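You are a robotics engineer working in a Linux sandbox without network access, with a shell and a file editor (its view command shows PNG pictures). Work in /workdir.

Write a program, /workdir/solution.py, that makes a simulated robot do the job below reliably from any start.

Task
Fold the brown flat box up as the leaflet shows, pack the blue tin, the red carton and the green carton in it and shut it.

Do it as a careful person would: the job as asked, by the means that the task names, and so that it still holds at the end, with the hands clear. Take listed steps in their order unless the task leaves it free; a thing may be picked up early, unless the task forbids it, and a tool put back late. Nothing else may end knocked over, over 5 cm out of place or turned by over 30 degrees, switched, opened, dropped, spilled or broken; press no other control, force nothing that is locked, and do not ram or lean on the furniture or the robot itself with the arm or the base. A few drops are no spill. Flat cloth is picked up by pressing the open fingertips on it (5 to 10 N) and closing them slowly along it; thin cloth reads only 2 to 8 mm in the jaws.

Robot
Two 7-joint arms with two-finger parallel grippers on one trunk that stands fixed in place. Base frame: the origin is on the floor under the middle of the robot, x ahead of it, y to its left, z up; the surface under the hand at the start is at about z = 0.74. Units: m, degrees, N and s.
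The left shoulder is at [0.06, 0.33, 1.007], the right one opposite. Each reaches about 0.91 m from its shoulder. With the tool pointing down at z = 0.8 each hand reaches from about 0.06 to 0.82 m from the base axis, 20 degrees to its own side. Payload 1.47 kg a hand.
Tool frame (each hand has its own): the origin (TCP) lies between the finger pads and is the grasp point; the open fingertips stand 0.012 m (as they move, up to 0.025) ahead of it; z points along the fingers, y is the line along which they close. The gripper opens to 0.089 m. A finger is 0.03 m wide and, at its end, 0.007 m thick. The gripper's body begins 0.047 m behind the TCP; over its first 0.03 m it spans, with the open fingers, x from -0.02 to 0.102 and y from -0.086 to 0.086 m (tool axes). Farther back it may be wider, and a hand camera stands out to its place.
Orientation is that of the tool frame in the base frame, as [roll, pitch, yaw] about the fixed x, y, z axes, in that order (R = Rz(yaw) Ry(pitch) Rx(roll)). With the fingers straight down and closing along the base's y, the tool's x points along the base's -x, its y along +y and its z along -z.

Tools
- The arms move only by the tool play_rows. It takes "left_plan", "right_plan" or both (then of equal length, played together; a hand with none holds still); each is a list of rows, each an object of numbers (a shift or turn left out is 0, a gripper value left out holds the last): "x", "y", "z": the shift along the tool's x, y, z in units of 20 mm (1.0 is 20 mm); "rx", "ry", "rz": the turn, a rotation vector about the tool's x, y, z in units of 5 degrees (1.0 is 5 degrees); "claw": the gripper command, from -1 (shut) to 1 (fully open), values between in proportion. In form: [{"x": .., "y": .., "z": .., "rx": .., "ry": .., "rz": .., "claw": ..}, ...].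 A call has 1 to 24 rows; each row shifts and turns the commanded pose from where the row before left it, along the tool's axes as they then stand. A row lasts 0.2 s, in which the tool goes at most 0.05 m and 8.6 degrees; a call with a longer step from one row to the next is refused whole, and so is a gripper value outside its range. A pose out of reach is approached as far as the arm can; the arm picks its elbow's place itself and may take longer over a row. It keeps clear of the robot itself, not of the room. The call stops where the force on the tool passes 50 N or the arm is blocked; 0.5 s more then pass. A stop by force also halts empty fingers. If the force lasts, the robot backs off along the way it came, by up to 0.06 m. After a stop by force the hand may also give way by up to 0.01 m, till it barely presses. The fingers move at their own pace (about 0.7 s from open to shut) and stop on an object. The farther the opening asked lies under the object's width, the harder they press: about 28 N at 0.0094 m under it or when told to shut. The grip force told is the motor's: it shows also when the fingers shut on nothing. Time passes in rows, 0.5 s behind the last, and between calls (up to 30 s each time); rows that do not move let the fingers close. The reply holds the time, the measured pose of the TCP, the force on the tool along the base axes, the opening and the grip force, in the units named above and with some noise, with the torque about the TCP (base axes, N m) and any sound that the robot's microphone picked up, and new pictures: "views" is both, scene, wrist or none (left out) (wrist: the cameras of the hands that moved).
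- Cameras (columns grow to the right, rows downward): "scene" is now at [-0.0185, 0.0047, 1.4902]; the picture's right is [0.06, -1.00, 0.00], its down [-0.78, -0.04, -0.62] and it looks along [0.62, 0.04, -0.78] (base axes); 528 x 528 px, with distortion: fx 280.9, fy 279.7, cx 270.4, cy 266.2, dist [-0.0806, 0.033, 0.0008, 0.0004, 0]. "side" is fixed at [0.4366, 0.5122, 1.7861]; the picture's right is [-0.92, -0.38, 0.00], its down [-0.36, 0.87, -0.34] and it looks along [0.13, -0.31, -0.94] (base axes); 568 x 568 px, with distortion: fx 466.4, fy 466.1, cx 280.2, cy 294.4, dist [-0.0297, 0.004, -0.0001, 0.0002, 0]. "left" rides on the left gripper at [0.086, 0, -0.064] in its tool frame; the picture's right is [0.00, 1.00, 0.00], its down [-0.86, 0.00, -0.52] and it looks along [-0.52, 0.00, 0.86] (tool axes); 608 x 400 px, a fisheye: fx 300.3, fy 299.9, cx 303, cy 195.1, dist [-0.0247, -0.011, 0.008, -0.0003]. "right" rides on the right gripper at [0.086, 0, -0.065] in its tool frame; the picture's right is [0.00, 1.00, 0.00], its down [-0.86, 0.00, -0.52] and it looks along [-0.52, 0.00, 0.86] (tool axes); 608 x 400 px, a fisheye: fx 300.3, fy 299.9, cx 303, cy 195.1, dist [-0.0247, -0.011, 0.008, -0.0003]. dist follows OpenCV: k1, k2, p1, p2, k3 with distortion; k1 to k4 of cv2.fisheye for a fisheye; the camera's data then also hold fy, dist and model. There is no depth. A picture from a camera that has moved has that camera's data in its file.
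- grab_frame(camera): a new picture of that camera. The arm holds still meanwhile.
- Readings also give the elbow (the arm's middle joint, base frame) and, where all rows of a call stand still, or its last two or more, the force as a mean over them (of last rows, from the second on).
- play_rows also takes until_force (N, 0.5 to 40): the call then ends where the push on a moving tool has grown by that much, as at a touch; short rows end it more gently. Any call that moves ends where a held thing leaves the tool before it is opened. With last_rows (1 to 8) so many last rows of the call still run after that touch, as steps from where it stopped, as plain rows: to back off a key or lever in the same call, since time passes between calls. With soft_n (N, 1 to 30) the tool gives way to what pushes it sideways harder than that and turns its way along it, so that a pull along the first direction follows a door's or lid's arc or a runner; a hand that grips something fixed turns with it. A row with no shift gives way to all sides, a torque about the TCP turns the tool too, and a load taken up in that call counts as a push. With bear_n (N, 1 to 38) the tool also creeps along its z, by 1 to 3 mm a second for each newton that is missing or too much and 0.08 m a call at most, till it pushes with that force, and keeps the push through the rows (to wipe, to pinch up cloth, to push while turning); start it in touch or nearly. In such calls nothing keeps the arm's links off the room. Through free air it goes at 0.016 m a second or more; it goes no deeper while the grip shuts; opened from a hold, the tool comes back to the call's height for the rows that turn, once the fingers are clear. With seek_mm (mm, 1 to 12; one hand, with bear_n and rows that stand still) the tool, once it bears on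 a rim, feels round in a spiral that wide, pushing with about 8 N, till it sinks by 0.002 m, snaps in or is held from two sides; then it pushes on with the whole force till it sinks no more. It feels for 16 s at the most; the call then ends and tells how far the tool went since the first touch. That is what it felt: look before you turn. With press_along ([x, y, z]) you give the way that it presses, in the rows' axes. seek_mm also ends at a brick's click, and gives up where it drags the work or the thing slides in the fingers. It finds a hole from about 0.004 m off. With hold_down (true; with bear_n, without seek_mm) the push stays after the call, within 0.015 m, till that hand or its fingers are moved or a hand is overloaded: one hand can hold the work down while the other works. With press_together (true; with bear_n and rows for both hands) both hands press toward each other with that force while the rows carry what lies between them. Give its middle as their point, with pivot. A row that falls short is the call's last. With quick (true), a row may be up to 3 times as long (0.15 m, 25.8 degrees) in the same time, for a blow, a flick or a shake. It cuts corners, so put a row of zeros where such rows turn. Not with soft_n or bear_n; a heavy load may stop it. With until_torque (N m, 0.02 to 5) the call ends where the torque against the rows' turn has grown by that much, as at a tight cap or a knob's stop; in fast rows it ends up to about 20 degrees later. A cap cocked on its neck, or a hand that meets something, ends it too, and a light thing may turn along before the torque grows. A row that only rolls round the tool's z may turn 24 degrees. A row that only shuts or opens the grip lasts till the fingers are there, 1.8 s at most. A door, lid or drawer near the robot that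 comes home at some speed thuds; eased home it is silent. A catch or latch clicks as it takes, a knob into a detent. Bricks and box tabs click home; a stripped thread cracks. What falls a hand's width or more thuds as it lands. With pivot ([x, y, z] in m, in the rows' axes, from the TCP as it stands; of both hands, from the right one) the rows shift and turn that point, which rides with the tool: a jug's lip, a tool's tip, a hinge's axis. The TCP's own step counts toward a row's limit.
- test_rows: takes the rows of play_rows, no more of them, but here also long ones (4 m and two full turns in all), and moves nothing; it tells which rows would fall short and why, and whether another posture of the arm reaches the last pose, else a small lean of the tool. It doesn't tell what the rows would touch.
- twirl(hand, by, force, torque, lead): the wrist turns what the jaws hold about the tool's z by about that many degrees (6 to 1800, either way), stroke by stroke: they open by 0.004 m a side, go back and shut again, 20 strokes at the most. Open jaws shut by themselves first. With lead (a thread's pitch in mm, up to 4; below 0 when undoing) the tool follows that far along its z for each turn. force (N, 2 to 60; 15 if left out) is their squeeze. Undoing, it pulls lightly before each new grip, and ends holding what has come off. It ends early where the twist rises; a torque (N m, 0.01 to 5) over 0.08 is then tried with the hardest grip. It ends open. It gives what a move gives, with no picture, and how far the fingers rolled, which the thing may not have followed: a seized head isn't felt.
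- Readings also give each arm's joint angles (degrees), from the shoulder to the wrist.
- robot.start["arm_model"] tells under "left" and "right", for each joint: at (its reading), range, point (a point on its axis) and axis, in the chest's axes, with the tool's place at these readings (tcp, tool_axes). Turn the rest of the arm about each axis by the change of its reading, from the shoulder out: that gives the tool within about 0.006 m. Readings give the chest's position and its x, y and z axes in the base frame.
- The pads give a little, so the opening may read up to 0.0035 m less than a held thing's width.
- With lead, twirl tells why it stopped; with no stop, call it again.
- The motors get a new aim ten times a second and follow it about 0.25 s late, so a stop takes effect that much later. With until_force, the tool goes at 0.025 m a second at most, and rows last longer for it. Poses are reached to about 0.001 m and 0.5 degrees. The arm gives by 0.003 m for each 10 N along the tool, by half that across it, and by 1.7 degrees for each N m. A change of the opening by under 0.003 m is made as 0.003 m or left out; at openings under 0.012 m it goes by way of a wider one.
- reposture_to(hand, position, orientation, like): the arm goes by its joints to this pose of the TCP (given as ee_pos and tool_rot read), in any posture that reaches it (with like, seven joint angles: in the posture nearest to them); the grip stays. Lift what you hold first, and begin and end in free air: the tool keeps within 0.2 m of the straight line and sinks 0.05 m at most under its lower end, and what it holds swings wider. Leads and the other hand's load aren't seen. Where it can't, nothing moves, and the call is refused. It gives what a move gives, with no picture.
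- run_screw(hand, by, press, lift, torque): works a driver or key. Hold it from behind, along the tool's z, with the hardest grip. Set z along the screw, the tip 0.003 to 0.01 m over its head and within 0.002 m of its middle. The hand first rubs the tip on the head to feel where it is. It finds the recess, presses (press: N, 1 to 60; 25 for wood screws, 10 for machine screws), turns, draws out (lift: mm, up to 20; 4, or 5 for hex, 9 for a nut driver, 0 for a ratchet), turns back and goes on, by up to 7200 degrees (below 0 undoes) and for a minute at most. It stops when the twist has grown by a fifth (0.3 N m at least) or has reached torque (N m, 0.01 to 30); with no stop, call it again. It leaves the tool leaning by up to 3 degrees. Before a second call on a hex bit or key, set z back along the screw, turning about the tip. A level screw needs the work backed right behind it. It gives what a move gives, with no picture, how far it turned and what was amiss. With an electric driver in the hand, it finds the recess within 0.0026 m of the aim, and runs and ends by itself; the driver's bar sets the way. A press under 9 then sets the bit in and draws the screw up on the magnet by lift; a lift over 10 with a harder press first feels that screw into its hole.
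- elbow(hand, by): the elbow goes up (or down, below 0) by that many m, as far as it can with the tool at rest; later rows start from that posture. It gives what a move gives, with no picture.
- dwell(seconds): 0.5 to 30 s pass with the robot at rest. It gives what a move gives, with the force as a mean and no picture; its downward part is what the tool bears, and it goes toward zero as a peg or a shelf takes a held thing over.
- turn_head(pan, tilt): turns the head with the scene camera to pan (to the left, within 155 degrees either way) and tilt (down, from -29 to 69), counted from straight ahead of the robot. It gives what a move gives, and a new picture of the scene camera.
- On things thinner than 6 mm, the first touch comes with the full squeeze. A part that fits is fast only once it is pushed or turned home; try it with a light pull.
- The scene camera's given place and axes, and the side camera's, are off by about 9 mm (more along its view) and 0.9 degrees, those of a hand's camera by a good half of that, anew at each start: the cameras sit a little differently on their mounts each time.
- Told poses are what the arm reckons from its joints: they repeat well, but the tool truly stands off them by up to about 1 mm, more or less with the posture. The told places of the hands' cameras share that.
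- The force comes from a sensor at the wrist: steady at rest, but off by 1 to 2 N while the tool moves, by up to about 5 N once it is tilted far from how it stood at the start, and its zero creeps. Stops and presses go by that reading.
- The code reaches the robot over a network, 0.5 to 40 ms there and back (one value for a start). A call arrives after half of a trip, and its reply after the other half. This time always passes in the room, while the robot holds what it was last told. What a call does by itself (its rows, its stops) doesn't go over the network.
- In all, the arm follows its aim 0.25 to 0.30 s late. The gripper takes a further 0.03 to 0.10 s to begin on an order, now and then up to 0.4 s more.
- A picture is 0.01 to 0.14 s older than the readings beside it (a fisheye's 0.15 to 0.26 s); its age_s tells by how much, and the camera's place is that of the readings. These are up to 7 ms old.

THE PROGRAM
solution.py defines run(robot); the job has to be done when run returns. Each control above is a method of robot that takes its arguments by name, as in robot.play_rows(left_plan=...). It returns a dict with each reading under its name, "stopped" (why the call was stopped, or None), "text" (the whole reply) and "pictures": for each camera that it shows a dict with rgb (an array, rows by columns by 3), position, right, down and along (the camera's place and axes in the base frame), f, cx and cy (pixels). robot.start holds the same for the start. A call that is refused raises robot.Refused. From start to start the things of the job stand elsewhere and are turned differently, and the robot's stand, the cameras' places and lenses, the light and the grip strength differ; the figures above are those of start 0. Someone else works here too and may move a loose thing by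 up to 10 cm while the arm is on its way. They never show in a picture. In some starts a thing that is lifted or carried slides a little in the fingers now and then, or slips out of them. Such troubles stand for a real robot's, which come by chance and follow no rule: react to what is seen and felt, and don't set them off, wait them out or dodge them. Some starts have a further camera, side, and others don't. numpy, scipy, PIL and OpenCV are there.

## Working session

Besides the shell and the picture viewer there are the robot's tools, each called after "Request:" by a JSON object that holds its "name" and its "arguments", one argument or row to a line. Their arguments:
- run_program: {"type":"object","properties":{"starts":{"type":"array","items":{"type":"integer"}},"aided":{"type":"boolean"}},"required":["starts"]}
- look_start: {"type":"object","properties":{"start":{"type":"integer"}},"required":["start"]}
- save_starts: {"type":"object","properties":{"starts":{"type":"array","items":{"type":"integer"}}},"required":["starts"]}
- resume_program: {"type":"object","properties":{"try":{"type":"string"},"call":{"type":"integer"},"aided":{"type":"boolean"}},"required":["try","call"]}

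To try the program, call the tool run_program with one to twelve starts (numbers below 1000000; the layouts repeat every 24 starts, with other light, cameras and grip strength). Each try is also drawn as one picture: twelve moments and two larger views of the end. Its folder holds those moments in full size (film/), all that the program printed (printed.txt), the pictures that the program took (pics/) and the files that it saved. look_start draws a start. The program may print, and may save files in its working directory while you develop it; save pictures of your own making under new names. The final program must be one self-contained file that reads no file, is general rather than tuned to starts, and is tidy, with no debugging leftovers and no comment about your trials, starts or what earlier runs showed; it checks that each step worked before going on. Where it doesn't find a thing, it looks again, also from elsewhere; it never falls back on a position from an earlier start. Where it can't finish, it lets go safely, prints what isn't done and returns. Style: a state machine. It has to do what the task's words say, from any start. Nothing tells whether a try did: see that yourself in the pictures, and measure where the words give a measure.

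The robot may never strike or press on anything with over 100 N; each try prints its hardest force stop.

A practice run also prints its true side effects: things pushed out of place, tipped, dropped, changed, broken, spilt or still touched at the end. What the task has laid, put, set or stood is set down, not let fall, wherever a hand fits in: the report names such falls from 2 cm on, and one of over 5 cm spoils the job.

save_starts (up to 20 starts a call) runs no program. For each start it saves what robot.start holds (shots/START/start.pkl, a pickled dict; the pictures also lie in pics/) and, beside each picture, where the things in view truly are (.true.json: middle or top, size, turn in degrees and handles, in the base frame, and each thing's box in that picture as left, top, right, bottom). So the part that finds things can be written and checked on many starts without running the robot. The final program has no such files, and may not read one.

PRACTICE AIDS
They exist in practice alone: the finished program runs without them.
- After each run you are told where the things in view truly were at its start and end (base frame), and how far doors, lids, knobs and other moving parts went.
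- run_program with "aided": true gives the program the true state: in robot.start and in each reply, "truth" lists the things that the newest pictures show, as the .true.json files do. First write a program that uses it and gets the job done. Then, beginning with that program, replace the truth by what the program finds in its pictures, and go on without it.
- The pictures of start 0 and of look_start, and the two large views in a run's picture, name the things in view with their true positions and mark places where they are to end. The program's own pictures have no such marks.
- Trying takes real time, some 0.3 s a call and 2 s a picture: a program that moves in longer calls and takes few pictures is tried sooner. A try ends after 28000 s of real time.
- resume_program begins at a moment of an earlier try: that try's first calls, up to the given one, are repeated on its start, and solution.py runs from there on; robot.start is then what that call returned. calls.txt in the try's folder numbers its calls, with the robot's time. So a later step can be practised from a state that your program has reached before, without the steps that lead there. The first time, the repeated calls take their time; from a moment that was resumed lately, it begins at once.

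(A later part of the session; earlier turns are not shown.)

Request:
{"name": "run_program", "arguments": {
  "starts": [25,27,29,31,32,34,35,37]
}}

```text
start 25: the program ran to its end; ended at 820 s after 398 calls; force stops 0; side effects: none; picture: runs/050_start25/film.png
truly, at the start (base frame, m): brown flat box middle [0.471, 0.168, 0.741], turned -6.0 degrees; blue tin middle [0.307, -0.16, 0.755], turned -69.0 degrees; brown flat box inside top [0.471, 0.17, 0.743], turned -6.0 degrees; red carton middle [0.387, -0.134, 0.756], turned -74.0 degrees; green carton middle [0.461, -0.109, 0.755], turned -74.0 degrees; brown flat box back wall middle [0.481, 0.273, 0.741], turned to -0.0 degrees (shut 90.0, open 0.0); brown flat box left back ear middle [0.356, 0.285, 0.741], turned to 0.0 degrees (shut 90.0, open 0.0); brown flat box lid middle [0.491, 0.373, 0.741], turned to 0.0 degrees (shut 90.0, open 0.0); brown flat box right back ear middle [0.606, 0.26, 0.741], turned to 0.0 degrees (shut 90.0, open 0.0); brown flat box left side middle [0.346, 0.18, 0.741], turned to 0.0 degrees (shut 90.0, open 0.0); goods board middle [0.381, -0.136, 0.743], turned -71.0 degrees; brown flat box right side middle [0.596, 0.156, 0.741], turned to 0.0 degrees (shut 90.0, open 0.0); brown flat box left lid wing middle [0.377, 0.388, 0.741], turned to 0.0 degrees (shut 90.0, open 0.0); brown flat box right lid wing middle [0.606, 0.365, 0.741], turned to 0.0 degrees (shut 90.0, open 0.0); brown flat box front wall middle [0.461, 0.063, 0.741], turned to -0.0 degrees (shut 90.0, open 0.0); brown flat box inner wall middle [0.455, 0.009, 0.741], turned to 0.0 degrees (shut 90.0, open 0.0)
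truly, at the end (base frame, m): brown flat box middle [0.454, 0.19, 0.741], turned 4.0 degrees; blue tin middle [0.453, 0.23, 0.752], turned -176.0 degrees; brown flat box inside top [0.454, 0.191, 0.743], turned 4.0 degrees; red carton middle [0.422, 0.157, 0.753], turned -176.0 degrees; green carton middle [0.511, 0.163, 0.752], turned -176.0 degrees; brown flat box left back ear middle [0.374, 0.262, 0.766], turned to 90.7 degrees (shut 90.0, open 0.0); brown flat box back wall middle [0.448, 0.272, 0.766], turned to 87.6 degrees (shut 90.0, open 0.0); brown flat box lid middle [0.453, 0.197, 0.789], turned to 93.0 degrees (shut 90.0, open 0.0); brown flat box left lid wing middle [0.358, 0.187, 0.77], turned to 94.0 degrees (shut 90.0, open 0.0); brown flat box left side middle [0.352, 0.183, 0.766], turned to 89.5 degrees (shut 90.0, open 0.0); brown flat box right back ear middle [0.523, 0.272, 0.766], turned to 91.0 degrees (shut 90.0, open 0.0); brown flat box wall top middle [0.459, 0.111, 0.79], turned to 81.7 degrees (shut 90.0, open 0.0); thumb nut middle [0.545, -0.342, 0.748], turned 90.0 degrees; brown flat box left front ear middle [0.387, 0.107, 0.766], turned to 89.6 degrees (shut 90.0, open 0.0); goods board middle [0.381, -0.136, 0.743], turned -71.0 degrees; brown flat box lid flap middle [0.459, 0.12, 0.768], turned to 86.7 degrees (shut 90.0, open 0.0)
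truly, parts that move: brown flat box back wall turns from 90 (shut) to 0 (open) degrees: -0 at the start, -1 to 90.6 on the way, 87.6 at the end; brown flat box left back ear turns from 90 (shut) to 0 (open) degrees: 0 at the start, -0.6 to 158.2 on the way, 90.7 at the end; brown flat box lid turns from 90 (shut) to 0 (open) degrees: 0 at the start, -0.4 to 93 on the way, 93 at the end; brown flat box right back ear turns from 90 (shut) to 0 (open) degrees: 0 at the start, -0.4 to 162.3 on the way, 91 at the end; brown flat box left side turns from 90 (shut) to 0 (open) degrees: 0 at the start, 0 to 134.5 on the way, 89.5 at the end; brown flat box right side turns from 90 (shut) to 0 (open) degrees: 0 at the start, 0 to 134.3 on the way, 89.7 at the end; brown flat box left lid wing turns from 90 (shut) to 0 (open) degrees: 0 at the start, 0 to 161.1 on the way, 94 at the end; brown flat box right lid wing turns from 90 (shut) to 0 (open) degrees: 0 at the start, -0.4 to 155.4 on the way, 90.7 at the end
Trouble in 'fold the far side': the far side was not felt

start 27: the program ran to its end; ended at 738 s after 362 calls; force stops 0; side effects: none; picture: runs/050_start27/film.png
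truly, at the start (base frame, m): brown flat box middle [0.454, 0.13, 0.741], turned 4.0 degrees; blue tin middle [0.425, -0.289, 0.755], turned -11.0 degrees; brown flat box inside top [0.454, 0.132, 0.743], turned 4.0 degrees; red carton middle [0.444, -0.207, 0.756], turned -16.0 degrees; green carton middle [0.462, -0.131, 0.755], turned -16.0 degrees; thumb nut middle [0.595, -0.392, 0.748], turned 90.0 degrees; bearing cap middle [0.615, -0.439, 0.746], turned -90.0 degrees; thumb nut middle [0.653, -0.392, 0.748], turned 90.0 degrees; double bearing middle [0.615, -0.487, 0.75], turned -90.0 degrees; goods board middle [0.443, -0.213, 0.743], turned -13.0 degrees; lower bearing middle [0.615, -0.535, 0.752], turned -90.0 degrees; thumb nut middle [0.711, -0.392, 0.748], turned 90.0 degrees; double bearing middle [0.715, -0.439, 0.75], turned -90.0 degrees; brown flat box left side middle [0.328, 0.122, 0.741], turned to 0.0 degrees (shut 90.0, open 0.0); lower bearing middle [0.715, -0.487, 0.752], turned -90.0 degrees; brown flat box left front ear middle [0.336, 0.014, 0.741], turned to -0.0 degrees (shut 90.0, open 0.0)
truly, at the end (base frame, m): brown flat box middle [0.454, 0.16, 0.741], turned 1.0 degrees; blue tin middle [0.455, 0.201, 0.752], turned 0.0 degrees; brown flat box inside top [0.454, 0.161, 0.743], turned 1.0 degrees; red carton middle [0.419, 0.129, 0.753], turned 1.0 degrees; green carton middle [0.509, 0.128, 0.752], turned 0.0 degrees; brown flat box left back ear middle [0.378, 0.237, 0.766], turned to 89.6 degrees (shut 90.0, open 0.0); brown flat box back wall middle [0.453, 0.241, 0.766], turned to 89.9 degrees (shut 90.0, open 0.0); brown flat box left lid wing middle [0.358, 0.161, 0.768], turned to 92.2 degrees (shut 90.0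, open 0.0); brown flat box lid middle [0.454, 0.165, 0.786], turned to 92.6 degrees (shut 90.0, open 0.0); brown flat box left side middle [0.352, 0.158, 0.766], turned to 89.5 degrees (shut 90.0, open 0.0); goods board middle [0.443, -0.213, 0.743], turned -13.0 degrees; brown flat box right back ear middle [0.528, 0.237, 0.766], turned to 94.5 degrees (shut 90.0, open 0.0); brown flat box wall top middle [0.455, 0.081, 0.79], turned to 80.6 degrees (shut 90.0, open 0.0); brown flat box left front ear middle [0.383, 0.08, 0.766], turned to 89.6 degrees (shut 90.0, open 0.0)
truly, parts that move: brown flat box left side turns from 90 (shut) to 0 (open) degrees: 0 at the start, 0 to 132.3 on the way, 89.5 at the end; brown flat box left front ear turns from 90 (shut) to 0 (open) degrees: -0 at the start, -0 to 141.7 on the way, 89.6 at the end; brown flat box left lid wing turns from 90 (shut) to 0 (open) degrees: 0 at the start, -0.6 to 158.4 on the way, 92.2 at the end; brown flat box left back ear turns from 90 (shut) to 0 (open) degrees: 0 at the start, 0 to 147.1 on the way, 89.6 at the end; brown flat box lid turns from 90 (shut) to 0 (open) degrees: 0 at the start, -0.4 to 92.6 on the way, 92.6 at the end; brown flat box back wall turns from 90 (shut) to 0 (open) degrees: -0 at the start, -1.3 to 90.5 on the way, 89.9 at the end; brown flat box lid flap turns from 90 (shut) to 0 (open) degrees: 0 at the start, -10.5 to 124.6 on the way, 87.6 at the end; brown flat box right lid wing turns from 90 (shut) to 0 (open) degrees: 0 at the start, 0 to 155.1 on the way, 90.6 at the end

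start 29: the program ran to its end; ended at 711 s after 342 calls; force stops 0; side effects: none; picture: runs/050_start29/film.png
truly, at the start (base frame, m): brown flat box middle [0.475, 0.05, 0.741], turned 38.0 degrees; blue tin middle [0.453, -0.34, 0.755], turned -4.0 degrees; brown flat box inside top [0.474, 0.052, 0.743], turned 38.0 degrees; red carton middle [0.462, -0.257, 0.756], turned -9.0 degrees; green carton middle [0.47, -0.179, 0.755], turned -9.0 degrees; brown flat box back wall middle [0.409, 0.133, 0.741], turned to -0.0 degrees (shut 90.0, open 0.0); goods board middle [0.461, -0.263, 0.743], turned -6.0 degrees; brown flat box right back ear middle [0.508, 0.211, 0.741], turned to 0.0 degrees (shut 90.0, open 0.0); brown flat box right side middle [0.573, 0.128, 0.741], turned to 0.0 degrees (shut 90.0, open 0.0); brown flat box lid middle [0.347, 0.212, 0.741], turned to -0.0 degrees (shut 90.0, open 0.0); brown flat box left back ear middle [0.311, 0.055, 0.741], turned to 0.0 degrees (shut 90.0, open 0.0); brown flat box left side middle [0.376, -0.027, 0.741], turned to 0.0 degrees (shut 90.0, open 0.0); brown flat box right lid wing middle [0.436, 0.286, 0.741], turned to 0.0 degrees (shut 90.0, open 0.0); brown flat box front wall middle [0.54, -0.033, 0.741], turned to -0.0 degrees (shut 90.0, open 0.0); brown flat box left lid wing middle [0.254, 0.143, 0.741], turned to 0.0 degrees (shut 90.0, open 0.0); thumb nut middle [0.595, -0.442, 0.748], turned 90.0 degrees
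truly, at the end (base frame, m): brown flat box middle [0.479, 0.109, 0.741], turned 1.0 degrees; blue tin middle [0.484, 0.15, 0.752], turned 0.0 degrees; brown flat box inside top [0.479, 0.11, 0.743], turned 1.0 degrees; red carton middle [0.444, 0.078, 0.753], turned 1.0 degrees; green carton middle [0.534, 0.079, 0.752], turned 0.0 degrees; brown flat box left back ear middle [0.403, 0.186, 0.766], turned to 89.6 degrees (shut 90.0, open 0.0); goods board middle [0.461, -0.263, 0.743], turned -6.0 degrees; brown flat box back wall middle [0.478, 0.191, 0.766], turned to 87.6 degrees (shut 90.0, open 0.0); brown flat box left lid wing middle [0.383, 0.112, 0.771], turned to 93.4 degrees (shut 90.0, open 0.0); brown flat box left side middle [0.377, 0.108, 0.766], turned to 89.4 degrees (shut 90.0, open 0.0); brown flat box lid middle [0.479, 0.115, 0.789], turned to 92.7 degrees (shut 90.0, open 0.0); brown flat box right back ear middle [0.552, 0.187, 0.766], turned to 91.4 degrees (shut 90.0, open 0.0)
truly, parts that move: brown flat box back wall turns from 90 (shut) to 0 (open) degrees: -0 at the start, -1.2 to 90.5 on the way, 87.6 at the end; brown flat box right back ear turns from 90 (shut) to 0 (open) degrees: 0 at the start, -0.1 to 164.5 on the way, 91.4 at the end; brown flat box right side turns from 90 (shut) to 0 (open) degrees: 0 at the start, 0 to 134.1 on the way, 89.7 at the end; brown flat box lid turns from 90 (shut) to 0 (open) degrees: -0 at the start, -0.3 to 92.7 on the way, 92.7 at the end; brown flat box left back ear turns from 90 (shut) to 0 (open) degrees: 0 at the start, -2.3 to 153.7 on the way, 89.6 at the end; brown flat box left side turns from 90 (shut) to 0 (open) degrees: 0 at the start, 0 to 135.5 on the way, 89.4 at the end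; brown flat box right lid wing turns from 90 (shut) to 0 (open) degrees: 0 at the start, -0.3 to 154.4 on the way, 90.2 at the end; brown flat box front wall turns from 90 (shut) to 0 (open) degrees: -0 at the start, -0 to 91.5 on the way, 89.4 at the end

start 31: the program ran to its end; ended at 717 s after 348 calls; force stops 0; side effects: none; picture: runs/050_start31/film.png
truly, at the start (base frame, m): brown flat box middle [0.39, 0.242, 0.741], turned 17.0 degrees; blue tin middle [0.308, -0.095, 0.755], turned -87.0 degrees; brown flat box inside top [0.389, 0.243, 0.743], turned 17.0 degrees; red carton middle [0.392, -0.094, 0.756], turned -92.0 degrees; green carton middle [0.47, -0.092, 0.755], turned -92.0 degrees; brown flat box back wall middle [0.359, 0.343, 0.741], turned to -0.0 degrees (shut 90.0, open 0.0); brown flat box right back ear middle [0.479, 0.379, 0.741], turned to 0.0 degrees (shut 90.0, open 0.0); brown flat box right side middle [0.51, 0.278, 0.741], turned to 0.0 degrees (shut 90.0, open 0.0); brown flat box lid middle [0.329, 0.439, 0.741], turned to -0.0 degrees (shut 90.0, open 0.0); brown flat box right lid wing middle [0.439, 0.475, 0.741], turned to 0.0 degrees (shut 90.0, open 0.0); brown flat box front wall middle [0.421, 0.14, 0.741], turned to -0.0 degrees (shut 90.0, open 0.0); brown flat box right front ear middle [0.541, 0.175, 0.741], turned to -0.0 degrees (shut 90.0, open 0.0); goods board middle [0.386, -0.094, 0.743], turned -89.0 degrees; brown flat box left back ear middle [0.239, 0.305, 0.741], turned to 0.0 degrees (shut 90.0, open 0.0); brown flat box left side middle [0.27, 0.205, 0.741], turned to 0.0 degrees (shut 90.0, open 0.0); brown flat box wall top middle [0.429, 0.114, 0.741], turned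 to -0.0 degrees (shut 90.0, open 0.0)
truly, at the end (base frame, m): brown flat box middle [0.406, 0.217, 0.741], turned -5.0 degrees; blue tin middle [0.411, 0.258, 0.752], turned 174.0 degrees; brown flat box inside top [0.406, 0.219, 0.743], turned -5.0 degrees; red carton middle [0.369, 0.189, 0.753], turned 175.0 degrees; green carton middle [0.458, 0.18, 0.752], turned 175.0 degrees; brown flat box left back ear middle [0.339, 0.301, 0.766], turned to 91.3 degrees (shut 90.0, open 0.0); brown flat box lid middle [0.406, 0.224, 0.789], turned to 93.1 degrees (shut 90.0, open 0.0); brown flat box back wall middle [0.413, 0.299, 0.766], turned to 87.6 degrees (shut 90.0, open 0.0); brown flat box left lid wing middle [0.311, 0.23, 0.77], turned to 94.2 degrees (shut 90.0, open 0.0); brown flat box left side middle [0.305, 0.226, 0.766], turned to 89.5 degrees (shut 90.0, open 0.0); brown flat box wall top middle [0.398, 0.139, 0.79], turned to 81.0 degrees (shut 90.0, open 0.0); brown flat box left front ear middle [0.326, 0.146, 0.766], turned to 89.6 degrees (shut 90.0, open 0.0); brown flat box lid flap middle [0.399, 0.147, 0.768], turned to 86.6 degrees (shut 90.0, open 0.0); brown flat box inner wall middle [0.399, 0.142, 0.767], turned to 98.1 degrees (shut 90.0, open 0.0); brown flat box front wall middle [0.398, 0.135, 0.766], turned to 89.5 degrees (shut 90.0, open 0.0); brown flat box right side middle [0.507, 0.207, 0.766], turned to 89.6 degrees (shut 90.0, open 0.0)
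truly, parts that move: brown flat box back wall turns from 90 (shut) to 0 (open) degrees: -0 at the start, -0.6 to 90.6 on the way, 87.6 at the end; brown flat box right back ear turns from 90 (shut) to 0 (open) degrees: 0 at the start, -0.1 to 160.4 on the way, 91.1 at the end; brown flat box right side turns from 90 (shut) to 0 (open) degrees: 0 at the start, 0 to 134.2 on the way, 89.6 at the end; brown flat box lid turns from 90 (shut) to 0 (open) degrees: -0 at the start, -0.3 to 93.1 on the way, 93.1 at the end; brown flat box right lid wing turns from 90 (shut) to 0 (open) degrees: 0 at the start, -0.6 to 155.8 on the way, 90.9 at the end; brown flat box front wall turns from 90 (shut) to 0 (open) degrees: -0 at the start, -0 to 90.9 on the way, 89.5 at the end; brown flat box right front ear turns from 90 (shut) to 0 (open) degrees: -0 at the start, -0.1 to 138.1 on the way, 89.6 at the end; brown flat box left back ear turns from 90 (shut) to 0 (open) degrees: 0 at the start, -2.4 to 158.5 on the way, 91.3 at the end

start 32: the program ran to its end; ended at 726 s after 360 calls; force stops 0; side effects: none; picture: runs/050_start32/film.png
truly, at the start (base frame, m): brown flat box middle [0.407, 0.108, 0.741], turned 3.0 degrees; blue tin middle [0.306, -0.224, 0.755], turned -98.0 degrees; brown flat box inside top [0.407, 0.11, 0.743], turned 3.0 degrees; red carton middle [0.389, -0.238, 0.756], turned -103.0 degrees; green carton middle [0.466, -0.251, 0.755], turned -103.0 degrees; goods board middle [0.383, -0.237, 0.743], turned -100.0 degrees; brown flat box left side middle [0.282, 0.101, 0.741], turned to 0.0 degrees (shut 90.0, open 0.0); brown flat box back wall middle [0.401, 0.214, 0.741], turned to -0.0 degrees (shut 90.0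, open 0.0); brown flat box left back ear middle [0.276, 0.206, 0.741], turned to 0.0 degrees (shut 90.0, open 0.0); brown flat box front wall middle [0.414, 0.003, 0.741], turned to -0.0 degrees (shut 90.0, open 0.0); brown flat box inner wall middle [0.417, -0.052, 0.741], turned to 0.0 degrees (shut 90.0, open 0.0); brown flat box left front ear middle [0.289, -0.007, 0.741], turned to -0.0 degrees (shut 90.0, open 0.0); brown flat box wall top middle [0.415, -0.025, 0.741], turned to -0.0 degrees (shut 90.0, open 0.0); brown flat box right side middle [0.533, 0.116, 0.741], turned to 0.0 degrees (shut 90.0, open 0.0); brown flat box right back ear middle [0.526, 0.221, 0.741], turned to 0.0 degrees (shut 90.0, open 0.0); brown flat box lid middle [0.395, 0.314, 0.741], turned to 0.0 degrees (shut 90.0, open 0.0)
truly, at the end (base frame, m): brown flat box middle [0.438, 0.046, 0.741], turned 0.0 degrees; blue tin middle [0.438, 0.085, 0.752], turned 179.0 degrees; brown flat box inside top [0.438, 0.048, 0.743], turned 0.0 degrees; red carton middle [0.4, 0.016, 0.753], turned -180.0 degrees; green carton middle [0.491, 0.015, 0.752], turned 180.0 degrees; goods board middle [0.383, -0.237, 0.743], turned -100.0 degrees; brown flat box left back ear middle [0.363, 0.124, 0.766], turned to 89.6 degrees (shut 90.0, open 0.0); brown flat box back wall middle [0.438, 0.129, 0.766], turned to 87.5 degrees (shut 90.0, open 0.0)
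truly, parts that move: brown flat box left side turns from 90 (shut) to 0 (open) degrees: 0 at the start, 0 to 134.8 on the way, 89.5 at the end; brown flat box back wall turns from 90 (shut) to 0 (open) degrees: -0 at the start, -1 to 90.6 on the way, 87.5 at the end; brown flat box left back ear turns from 90 (shut) to 0 (open) degrees: 0 at the start, -1.1 to 156.9 on the way, 89.6 at the end; brown flat box front wall turns from 90 (shut) to 0 (open) degrees: -0 at the start, -0 to 92.3 on the way, 89.5 at the end; brown flat box inner wall turns from 90 (shut) to 0 (open) degrees: 0 at the start, -0.3 to 123.6 on the way, 97.4 at the end; brown flat box left front ear turns from 90 (shut) to 0 (open) degrees: -0 at the start, -1.2 to 140.1 on the way, 89.6 at the end; brown flat box wall top turns from 90 (shut) to 0 (open) degrees: -0 at the start, -0.5 to 82.5 on the way, 81.7 at the end; brown flat box right side turns from 90 (shut) to 0 (open) degrees: 0 at the start, 0 to 134.2 on the way, 89.6 at the end

start 34: the program ran to its end; ended at 754 s after 383 calls; force stops 0; side effects: none; picture: runs/050_start34/film.png
truly, at the start (base frame, m): brown flat box middle [0.42, 0.203, 0.741], turned -5.0 degrees; blue tin middle [0.419, -0.053, 0.755], turned -178.0 degrees; brown flat box inside top [0.42, 0.205, 0.743], turned -5.0 degrees; red carton middle [0.419, -0.137, 0.756], turned 177.0 degrees; green carton middle [0.418, -0.215, 0.755], turned 177.0 degrees; goods board middle [0.419, -0.131, 0.743], turned 180.0 degrees; brown flat box inner wall middle [0.407, 0.044, 0.741], turned to 0.0 degrees (shut 90.0, open 0.0); brown flat box front wall middle [0.411, 0.098, 0.741], turned to -0.0 degrees (shut 90.0, open 0.0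); brown flat box wall top middle [0.409, 0.071, 0.741], turned to -0.0 degrees (shut 90.0, open 0.0); brown flat box back wall middle [0.429, 0.309, 0.741], turned to -0.0 degrees (shut 90.0, open 0.0); brown flat box right side middle [0.545, 0.193, 0.741], turned to 0.0 degrees (shut 90.0, open 0.0); brown flat box left side middle [0.295, 0.214, 0.741], turned to 0.0 degrees (shut 90.0, open 0.0); yellow towel middle [0.659, -0.169, 0.741], its own corners [[0.792, -0.305, 0.742], [0.796, -0.045, 0.741], [0.533, -0.038, 0.741], [0.529, -0.298, 0.741]], 100% lying open; thumb nut middle [0.545, -0.342, 0.748], turned 90.0 degrees; brown flat box right front ear middle [0.536, 0.086, 0.741], turned to -0.0 degrees (shut 90.0, open 0.0); brown flat box left front ear middle [0.286, 0.107, 0.741], turned to -0.0 degrees (shut 90.0, open 0.0)
truly, at the end (base frame, m): brown flat box middle [0.406, 0.217, 0.741], turned -6.0 degrees; blue tin middle [0.412, 0.256, 0.752], turned 174.0 degrees; brown flat box inside top [0.406, 0.219, 0.743], turned -6.0 degrees; red carton middle [0.368, 0.19, 0.753], turned 174.0 degrees; green carton middle [0.456, 0.18, 0.752], turned 174.0 degrees; brown flat box left back ear middle [0.339, 0.302, 0.766], turned to 90.7 degrees (shut 90.0, open 0.0); brown flat box lid middle [0.407, 0.224, 0.789], turned to 92.6 degrees (shut 90.0, open 0.0); brown flat box back wall middle [0.414, 0.299, 0.766], turned to 87.5 degrees (shut 90.0, open 0.0); brown flat box left lid wing middle [0.311, 0.23, 0.771], turned to 93.8 degrees (shut 90.0, open 0.0); brown flat box left side middle [0.305, 0.227, 0.766], turned to 89.6 degrees (shut 90.0, open 0.0); brown flat box right back ear middle [0.488, 0.287, 0.766], turned to 90.5 degrees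 (shut 90.0, open 0.0); brown flat box wall top middle [0.398, 0.139, 0.79], turned to 82.7 degrees (shut 90.0, open 0.0); brown flat box left front ear middle [0.326, 0.146, 0.766], turned to 89.6 degrees (shut 90.0, open 0.0); brown flat box lid flap middle [0.399, 0.147, 0.769], turned to 87.0 degrees (shut 90.0, open 0.0); brown flat box inner wall middle [0.398, 0.143, 0.767], turned to 96.4 degrees (shut 90.0, open 0.0); brown flat box front wall middle [0.398, 0.135, 0.766], turned to 89.4 degrees (shut 90.0, open 0.0)
truly, parts that move: brown flat box inner wall turns from 90 (shut) to 0 (open) degrees: 0 at the start, -0.1 to 127.2 on the way, 96.4 at the end; brown flat box front wall turns from 90 (shut) to 0 (open) degrees: -0 at the start, -0 to 92.6 on the way, 89.4 at the end; brown flat box wall top turns from 90 (shut) to 0 (open) degrees: -0 at the start, -0.1 to 83.5 on the way, 82.7 at the end; brown flat box back wall turns from 90 (shut) to 0 (open) degrees: -0 at the start, -0.6 to 90.6 on the way, 87.5 at the end; brown flat box right side turns from 90 (shut) to 0 (open) degrees: 0 at the start, 0 to 134.3 on the way, 89.5 at the end; brown flat box left side turns from 90 (shut) to 0 (open) degrees: 0 at the start, 0 to 134.3 on the way, 89.6 at the end; brown flat box right front ear turns from 90 (shut) to 0 (open) degrees: -0 at the start, -0.3 to 140.7 on the way, 89.6 at the end; brown flat box left front ear turns from 90 (shut) to 0 (open) degrees: -0 at the start, -0.2 to 138.2 on the way, 89.6 at the end
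Trouble in 'pack the red carton': stopped in row 7 (right hand): the held thing left the tool; the commanded pose is now the measured one

start 35: the program ran to its end; ended at 704 s after 346 calls; force stops 0; side effects: none; picture: runs/050_start35/film.png
truly, at the start (base frame, m): brown flat box middle [0.47, 0.171, 0.741], turned 34.0 degrees; blue tin middle [0.407, -0.118, 0.755], turned 180.0 degrees; brown flat box inside top [0.469, 0.173, 0.743], turned 34.0 degrees; red carton middle [0.404, -0.202, 0.756], turned 175.0 degrees; green carton middle [0.401, -0.28, 0.755], turned 175.0 degrees; goods board middle [0.404, -0.196, 0.743], turned 178.0 degrees; brown flat box back wall middle [0.41, 0.259, 0.741], turned to -0.0 degrees (shut 90.0, open 0.0); brown flat box left side middle [0.366, 0.1, 0.741], turned to 0.0 degrees (shut 90.0, open 0.0); brown flat box left back ear middle [0.307, 0.187, 0.741], turned to 0.0 degrees (shut 90.0, open 0.0); brown flat box front wall middle [0.529, 0.084, 0.741], turned to -0.0 degrees (shut 90.0, open 0.0); brown flat box wall top middle [0.545, 0.062, 0.741], turned to -0.0 degrees (shut 90.0, open 0.0); brown flat box right side middle [0.573, 0.242, 0.741], turned to 0.0 degrees (shut 90.0, open 0.0); brown flat box left front ear middle [0.427, 0.012, 0.741], turned to -0.0 degrees (shut 90.0, open 0.0); brown flat box right back ear middle [0.514, 0.329, 0.741], turned to 0.0 degrees (shut 90.0, open 0.0); brown flat box inner wall middle [0.56, 0.039, 0.741], turned to -0.0 degrees (shut 90.0, open 0.0); brown flat box lid middle [0.353, 0.342, 0.741], turned to -0.0 degrees (shut 90.0, open 0.0)
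truly, at the end (base frame, m): brown flat box middle [0.469, 0.169, 0.741], turned 3.0 degrees; blue tin middle [0.469, 0.211, 0.752], turned -177.0 degrees; red carton middle [0.436, 0.136, 0.753], turned -176.0 degrees; green carton middle [0.527, 0.141, 0.752], turned -177.0 degrees; brown flat box left back ear middle [0.39, 0.243, 0.766], turned to 89.4 degrees (shut 90.0, open 0.0); brown flat box back wall middle [0.464, 0.251, 0.766], turned to 87.6 degrees (shut 90.0, open 0.0); brown flat box left lid wing middle [0.373, 0.167, 0.77], turned to 94.5 degrees (shut 90.0, open 0.0); brown flat box lid middle [0.468, 0.176, 0.789], turned to 92.8 degrees (shut 90.0, open 0.0); brown flat box left side middle [0.367, 0.163, 0.766], turned to 89.5 degrees (shut 90.0, open 0.0); goods board middle [0.404, -0.196, 0.743], turned 178.0 degrees; brown flat box wall top middle [0.473, 0.09, 0.79], turned to 80.4 degrees (shut 90.0, open 0.0); brown flat box left front ear middle [0.401, 0.086, 0.766], turned to 89.6 degrees (shut 90.0, open 0.0)
truly, parts that move: brown flat box back wall turns from 90 (shut) to 0 (open) degrees: -0 at the start, -1 to 90.5 on the way, 87.6 at the end; brown flat box left side turns from 90 (shut) to 0 (open) degrees: 0 at the start, 0 to 134.3 on the way, 89.5 at the end; brown flat box left back ear turns from 90 (shut) to 0 (open) degrees: 0 at the start, -0.3 to 153.3 on the way, 89.4 at the end; brown flat box front wall turns from 90 (shut) to 0 (open) degrees: -0 at the start, -0 to 91.5 on the way, 89.5 at the end; brown flat box wall top turns from 90 (shut) to 0 (open) degrees: -0 at the start, -0.4 to 81.1 on the way, 80.4 at the end; brown flat box right side turns from 90 (shut) to 0 (open) degrees: 0 at the start, 0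 to 134.1 on the way, 89.7 at the end; brown flat box left front ear turns from 90 (shut) to 0 (open) degrees: -0 at the start, -0.3 to 139.8 on the way, 89.6 at the end; brown flat box right back ear turns from 90 (shut) to 0 (open) degrees: 0 at the start, -0.1 to 163.3 on the way, 91.5 at the end

start 37: the program ran to its end; ended at 689 s after 339 calls; force stops 0; side effects: none; picture: runs/050_start37/film.png
truly, at the start (base frame, m): brown flat box middle [0.542, 0.232, 0.741], turned 10.0 degrees; blue tin middle [0.514, -0.085, 0.755], turned 96.0 degrees; brown flat box inside top [0.542, 0.234, 0.743], turned 10.0 degrees; red carton middle [0.431, -0.091, 0.756], turned 91.0 degrees; green carton middle [0.353, -0.096, 0.755], turned 91.0 degrees; brown flat box left side middle [0.418, 0.211, 0.741], turned to 0.0 degrees (shut 90.0, open 0.0); goods board middle [0.437, -0.09, 0.743], turned 94.0 degrees; brown flat box left back ear middle [0.401, 0.315, 0.741], turned to 0.0 degrees (shut 90.0, open 0.0); brown flat box left front ear middle [0.436, 0.105, 0.741], turned to -0.0 degrees (shut 90.0, open 0.0); brown flat box front wall middle [0.56, 0.128, 0.741], turned to -0.0 degrees (shut 90.0, open 0.0); brown flat box back wall middle [0.524, 0.337, 0.741], turned to -0.0 degrees (shut 90.0, open 0.0); brown flat box wall top middle [0.564, 0.101, 0.741], turned to -0.0 degrees (shut 90.0, open 0.0); brown flat box inner wall middle [0.569, 0.074, 0.741], turned to -0.0 degrees (shut 90.0, open 0.0); brown flat box left lid wing middle [0.393, 0.419, 0.741], turned to 0.0 degrees (shut 90.0, open 0.0); brown flat box lid middle [0.507, 0.436, 0.741], turned to 0.0 degrees (shut 90.0, open 0.0); brown flat box right side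 middle [0.666, 0.253, 0.741], turned to 0.0 degrees (shut 90.0, open 0.0)
truly, at the end (base frame, m): brown flat box middle [0.424, 0.209, 0.741], turned -2.0 degrees; blue tin middle [0.426, 0.248, 0.752], turned -2.0 degrees; brown flat box inside top [0.424, 0.211, 0.743], turned -2.0 degrees; red carton middle [0.386, 0.18, 0.753], turned -1.0 degrees; green carton middle [0.477, 0.178, 0.752], turned -1.0 degrees; brown flat box left back ear middle [0.352, 0.289, 0.766], turned to 91.2 degrees (shut 90.0, open 0.0); brown flat box lid middle [0.424, 0.216, 0.788], turned to 93.2 degrees (shut 90.0, open 0.0); brown flat box back wall middle [0.427, 0.291, 0.766], turned to 87.6 degrees (shut 90.0, open 0.0); brown flat box left lid wing middle [0.328, 0.216, 0.77], turned to 93.2 degrees (shut 90.0, open 0.0); brown flat box left side middle [0.323, 0.212, 0.766], turned to 89.6 degrees (shut 90.0, open 0.0); brown flat box right back ear middle [0.501, 0.284, 0.766], turned to 91.0 degrees (shut 90.0, open 0.0); brown flat box wall top middle [0.422, 0.13, 0.79], turned to 80.9 degrees (shut 90.0, open 0.0); brown flat box left front ear middle [0.349, 0.133, 0.766], turned to 89.6 degrees (shut 90.0, open 0.0); brown flat box lid flap middle [0.422, 0.139, 0.768], turned to 86.6 degrees (shut 90.0, open 0.0); brown flat box inner wall middle [0.422, 0.134, 0.767], turned to 98.1 degrees (shut 90.0, open 0.0); brown flat box front wall middle [0.422, 0.127, 0.766], turned to 89.5 degrees (shut 90.0, open 0.0)
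truly, parts that move: brown flat box left side turns from 90 (shut) to 0 (open) degrees: 0 at the start, 0 to 135 on the way, 89.6 at the end; brown flat box left back ear turns from 90 (shut) to 0 (open) degrees: 0 at the start, -1.3 to 159.7 on the way, 91.2 at the end; brown flat box left front ear turns from 90 (shut) to 0 (open) degrees: -0 at the start, -1.4 to 139.4 on the way, 89.6 at the end; brown flat box front wall turns from 90 (shut) to 0 (open) degrees: -0 at the start, -0 to 90.6 on the way, 89.5 at the end; brown flat box back wall turns from 90 (shut) to 0 (open) degrees: -0 at the start, -0.7 to 90.6 on the way, 87.6 at the end; brown flat box wall top turns from 90 (shut) to 0 (open) degrees: -0 at the start, -0.2 to 81.7 on the way, 80.9 at the end; brown flat box inner wall turns from 90 (shut) to 0 (open) degrees: -0 at the start, -0.1 to 124.3 on the way, 98.1 at the end; brown flat box left lid wing turns from 90 (shut) to 0 (open) degrees: 0 at the start, 0 to 160 on the way, 93.2 at the end
```

```bash
cd /workdir; ls runs/050_start27/film; python3 -c "
import cv2,numpy as np,glob
ims=[]
for s in (25,27,29,31,32,34,35,37):
    f=sorted(glob.glob(f'runs/050_start{s}/pics/*_left.png'))[-1]; im=cv2.imread(f); cv2.putText(im,str(s),(5,25),0,0.9,(0,255,255),2); ims.append(cv2.resize(im,None,fx=.75,fy=.75,interpolation=cv2.INTER_AREA))
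cv2.imwrite('/tmp/v.png',np.vstack([np.hstack(ims[i:i+4]) for i in (0,4)]))"; W=150 ./LL 050_start25 3 3
```

```text
00_0s.png
01_23s.png
02_61s.png
03_89s.png
04_130s.png
05_166s.png
06_237s.png
07_300s.png
08_415s.png
09_518s.png
10_678s.png
11_738s.png
## /workdir/runs/050_start25
== 3 fold the far side call 45 try 0 real 223
46 move/travel t89 R[-28.9 -24.2 81. ] F[0. 0. -0.7] |
47 move/travel t90 R[-25.2 -24.2 15.7] F[0.1 0.3 -0.3] |
48 feel/hold t92 R[-25.8 -24.8 7.6] F[0.1 -0. 0.1] TOUCH |
49 press/hold t93 R[-25.2 -24.6 6.3] F[-6.9 -6.8 26.9] |
50 press/hold t94 R[-25.1 -24.5 6.4] F[-6. -3.8 28.7] |
51 press/hold t96 R[-25.1 -24.4 6.4] F[-6. -3.1 29.6] |
52 press/hold t97 R[-25.2 -24.5 6.5] F[-5.7 -0.8 30.2] |
53 move/travel t103 L[144.6 6. 87.2] F[-0. -0.2 0.1] |
54 move/travel t104 L[159.1 -30.7 65.9] F[0.3 0.2 0.4] |
LOOK 2 51/0.73 x 452>451.7 y 220>221.3 yaw 6>6.5 FS 0>0.1
57 move/travel t107 L[171.3 -26.5 12.3] F[-0.2 0.1 0. ] |
58 move/pry t109 L[171.6 -25.6 0. ] F[-0.8 0.3 2.9] |
59 move/pry t110 L[164.1 -25.8 0.8] F[5.7 -0.1 0. ] |
60 move/pry t112 L[163.8 -25.6 2.5] F[14.9 -2. 0. ] |
61 move/pry t116 L[138.1 -25.7 31.9] F[0.4 0.5 0. ] |
62 wait/weigh t118 |
63 move/pry t120 L[172.1 -24.9 32.7] F[0.1 -0.1 0.4] |
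64 wait/weigh t121 |
65 move/travel t122 L[171.7 -25.9 17.2] F[0.2 0.1 0.2] |
66 move/push_up t123 L[171.4 -26. 4.8] F[0. 0.4 0.2] |
67 move/push_up t128 L[117.8 -25.9 38. ] F[0.1 0.1 -0.1] |
68 move/fold_sid t130 L[88.2 54.4 28.8] F[-0.1 0.5 0.2] |
69 wait/fold_sid t137 l[88.5 54.5 29. ] F[0.1 0.5 0.1] r[-24.3 -25.5 6.6] F[-4.5 -0.3 29.4] |
70 move/fold_sid t138 L[139.8 54.6 39.3] F[-0.1 0.3 0.5] |
!! Trouble in 'fold the far side': the far side was not felt
LOOK 3 419/0.74 x 449>447.9 y 211>211.0 yaw 7>6.3 FS 0>4.2
== 3 fold the far side call 92 try 1 real 419
93 move/travel t184 R[-23.9 -24.7 16. ] F[0. 0.2 -0.8] |
94 feel/hold t186 R[-23.8 -25.3 7.3] F[0.6 0.3 0.6] TOUCH |
95 press/hold t188 R[-23.6 -25.2 6.2] F[-5.9 -7.5 28.3] |
96 press/hold t189 R[-23.5 -25.2 6.3] F[-5.4 -4.3 29. ] |
97 press/hold t190 R[-23.5 -25.2 6.5] F[-4.7 -2. 29. ] |
98 move/travel t196 L[98.8 11.3 156.3] F[-0.1 0.4 0.1] w88.8 |
99 move/travel t198 L[160.2 -29.8 77.5] F[0. 0.2 0.4] w88.8 |
LOOK 4 44/0.63 x 448>447.9 y 211>210.7 yaw 6>6.3 FS 4>4.5
102 move/travel t200 L[172.4 -25.2 12.6] F[-0.2 -0.2 0.3] |
103 move/pry t202 L[172.5 -25.6 -0.2] F[-1.3 0.7 2.6] |
104 move/pry t204 L[164.1 -25. 0.1] F[3.9 0.3 1.8] |
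105 move/pry t206 L[163.8 -25.3 2.3] F[12.1 -1.2 0.2] |
106 move/pry t206 L[163.7 -25.2 2. ] F[16.1 -1.5 1.7] |
107 move/pry t211 L[145.9 -24.9 34.7] F[10.3 0.9 5.9] |
108 wait/weigh t212 l[145.8 -24.8 34.8] F[10.1 1. 6.1] |
109 move/pry t214 L[173. -25.9 35.1] F[-0.1 0.3 -0.3] |
110 wait/weigh t216 |
111 move/travel t217 L[172.7 -25.3 17. ] F[-0.1 0.4 0. ] |
112 move/push_up t218 L[172.6 -25.7 4.9] F[-0.2 0.3 0. ] |
113 move/push_up t222 L[120.9 -25.3 38.6] F[3.5 1.3 0.9] |
114 move/fold_sid t225 L[90.4 54.7 30.1] F[2.5 -0.8 2.4] |
115 wait/fold_sid t231 l[90.4 54.7 30. ] F[2.4 -0.5 2.6] r[-23.1 -24.6 6.5] F[-3.8 -0.6 28.6] |
116 move/fold_sid t233 L[140.5 54. 38.3] F[-0.1 0.3 -0.1] q[19 24 -14 115 9 42 -170] |
```

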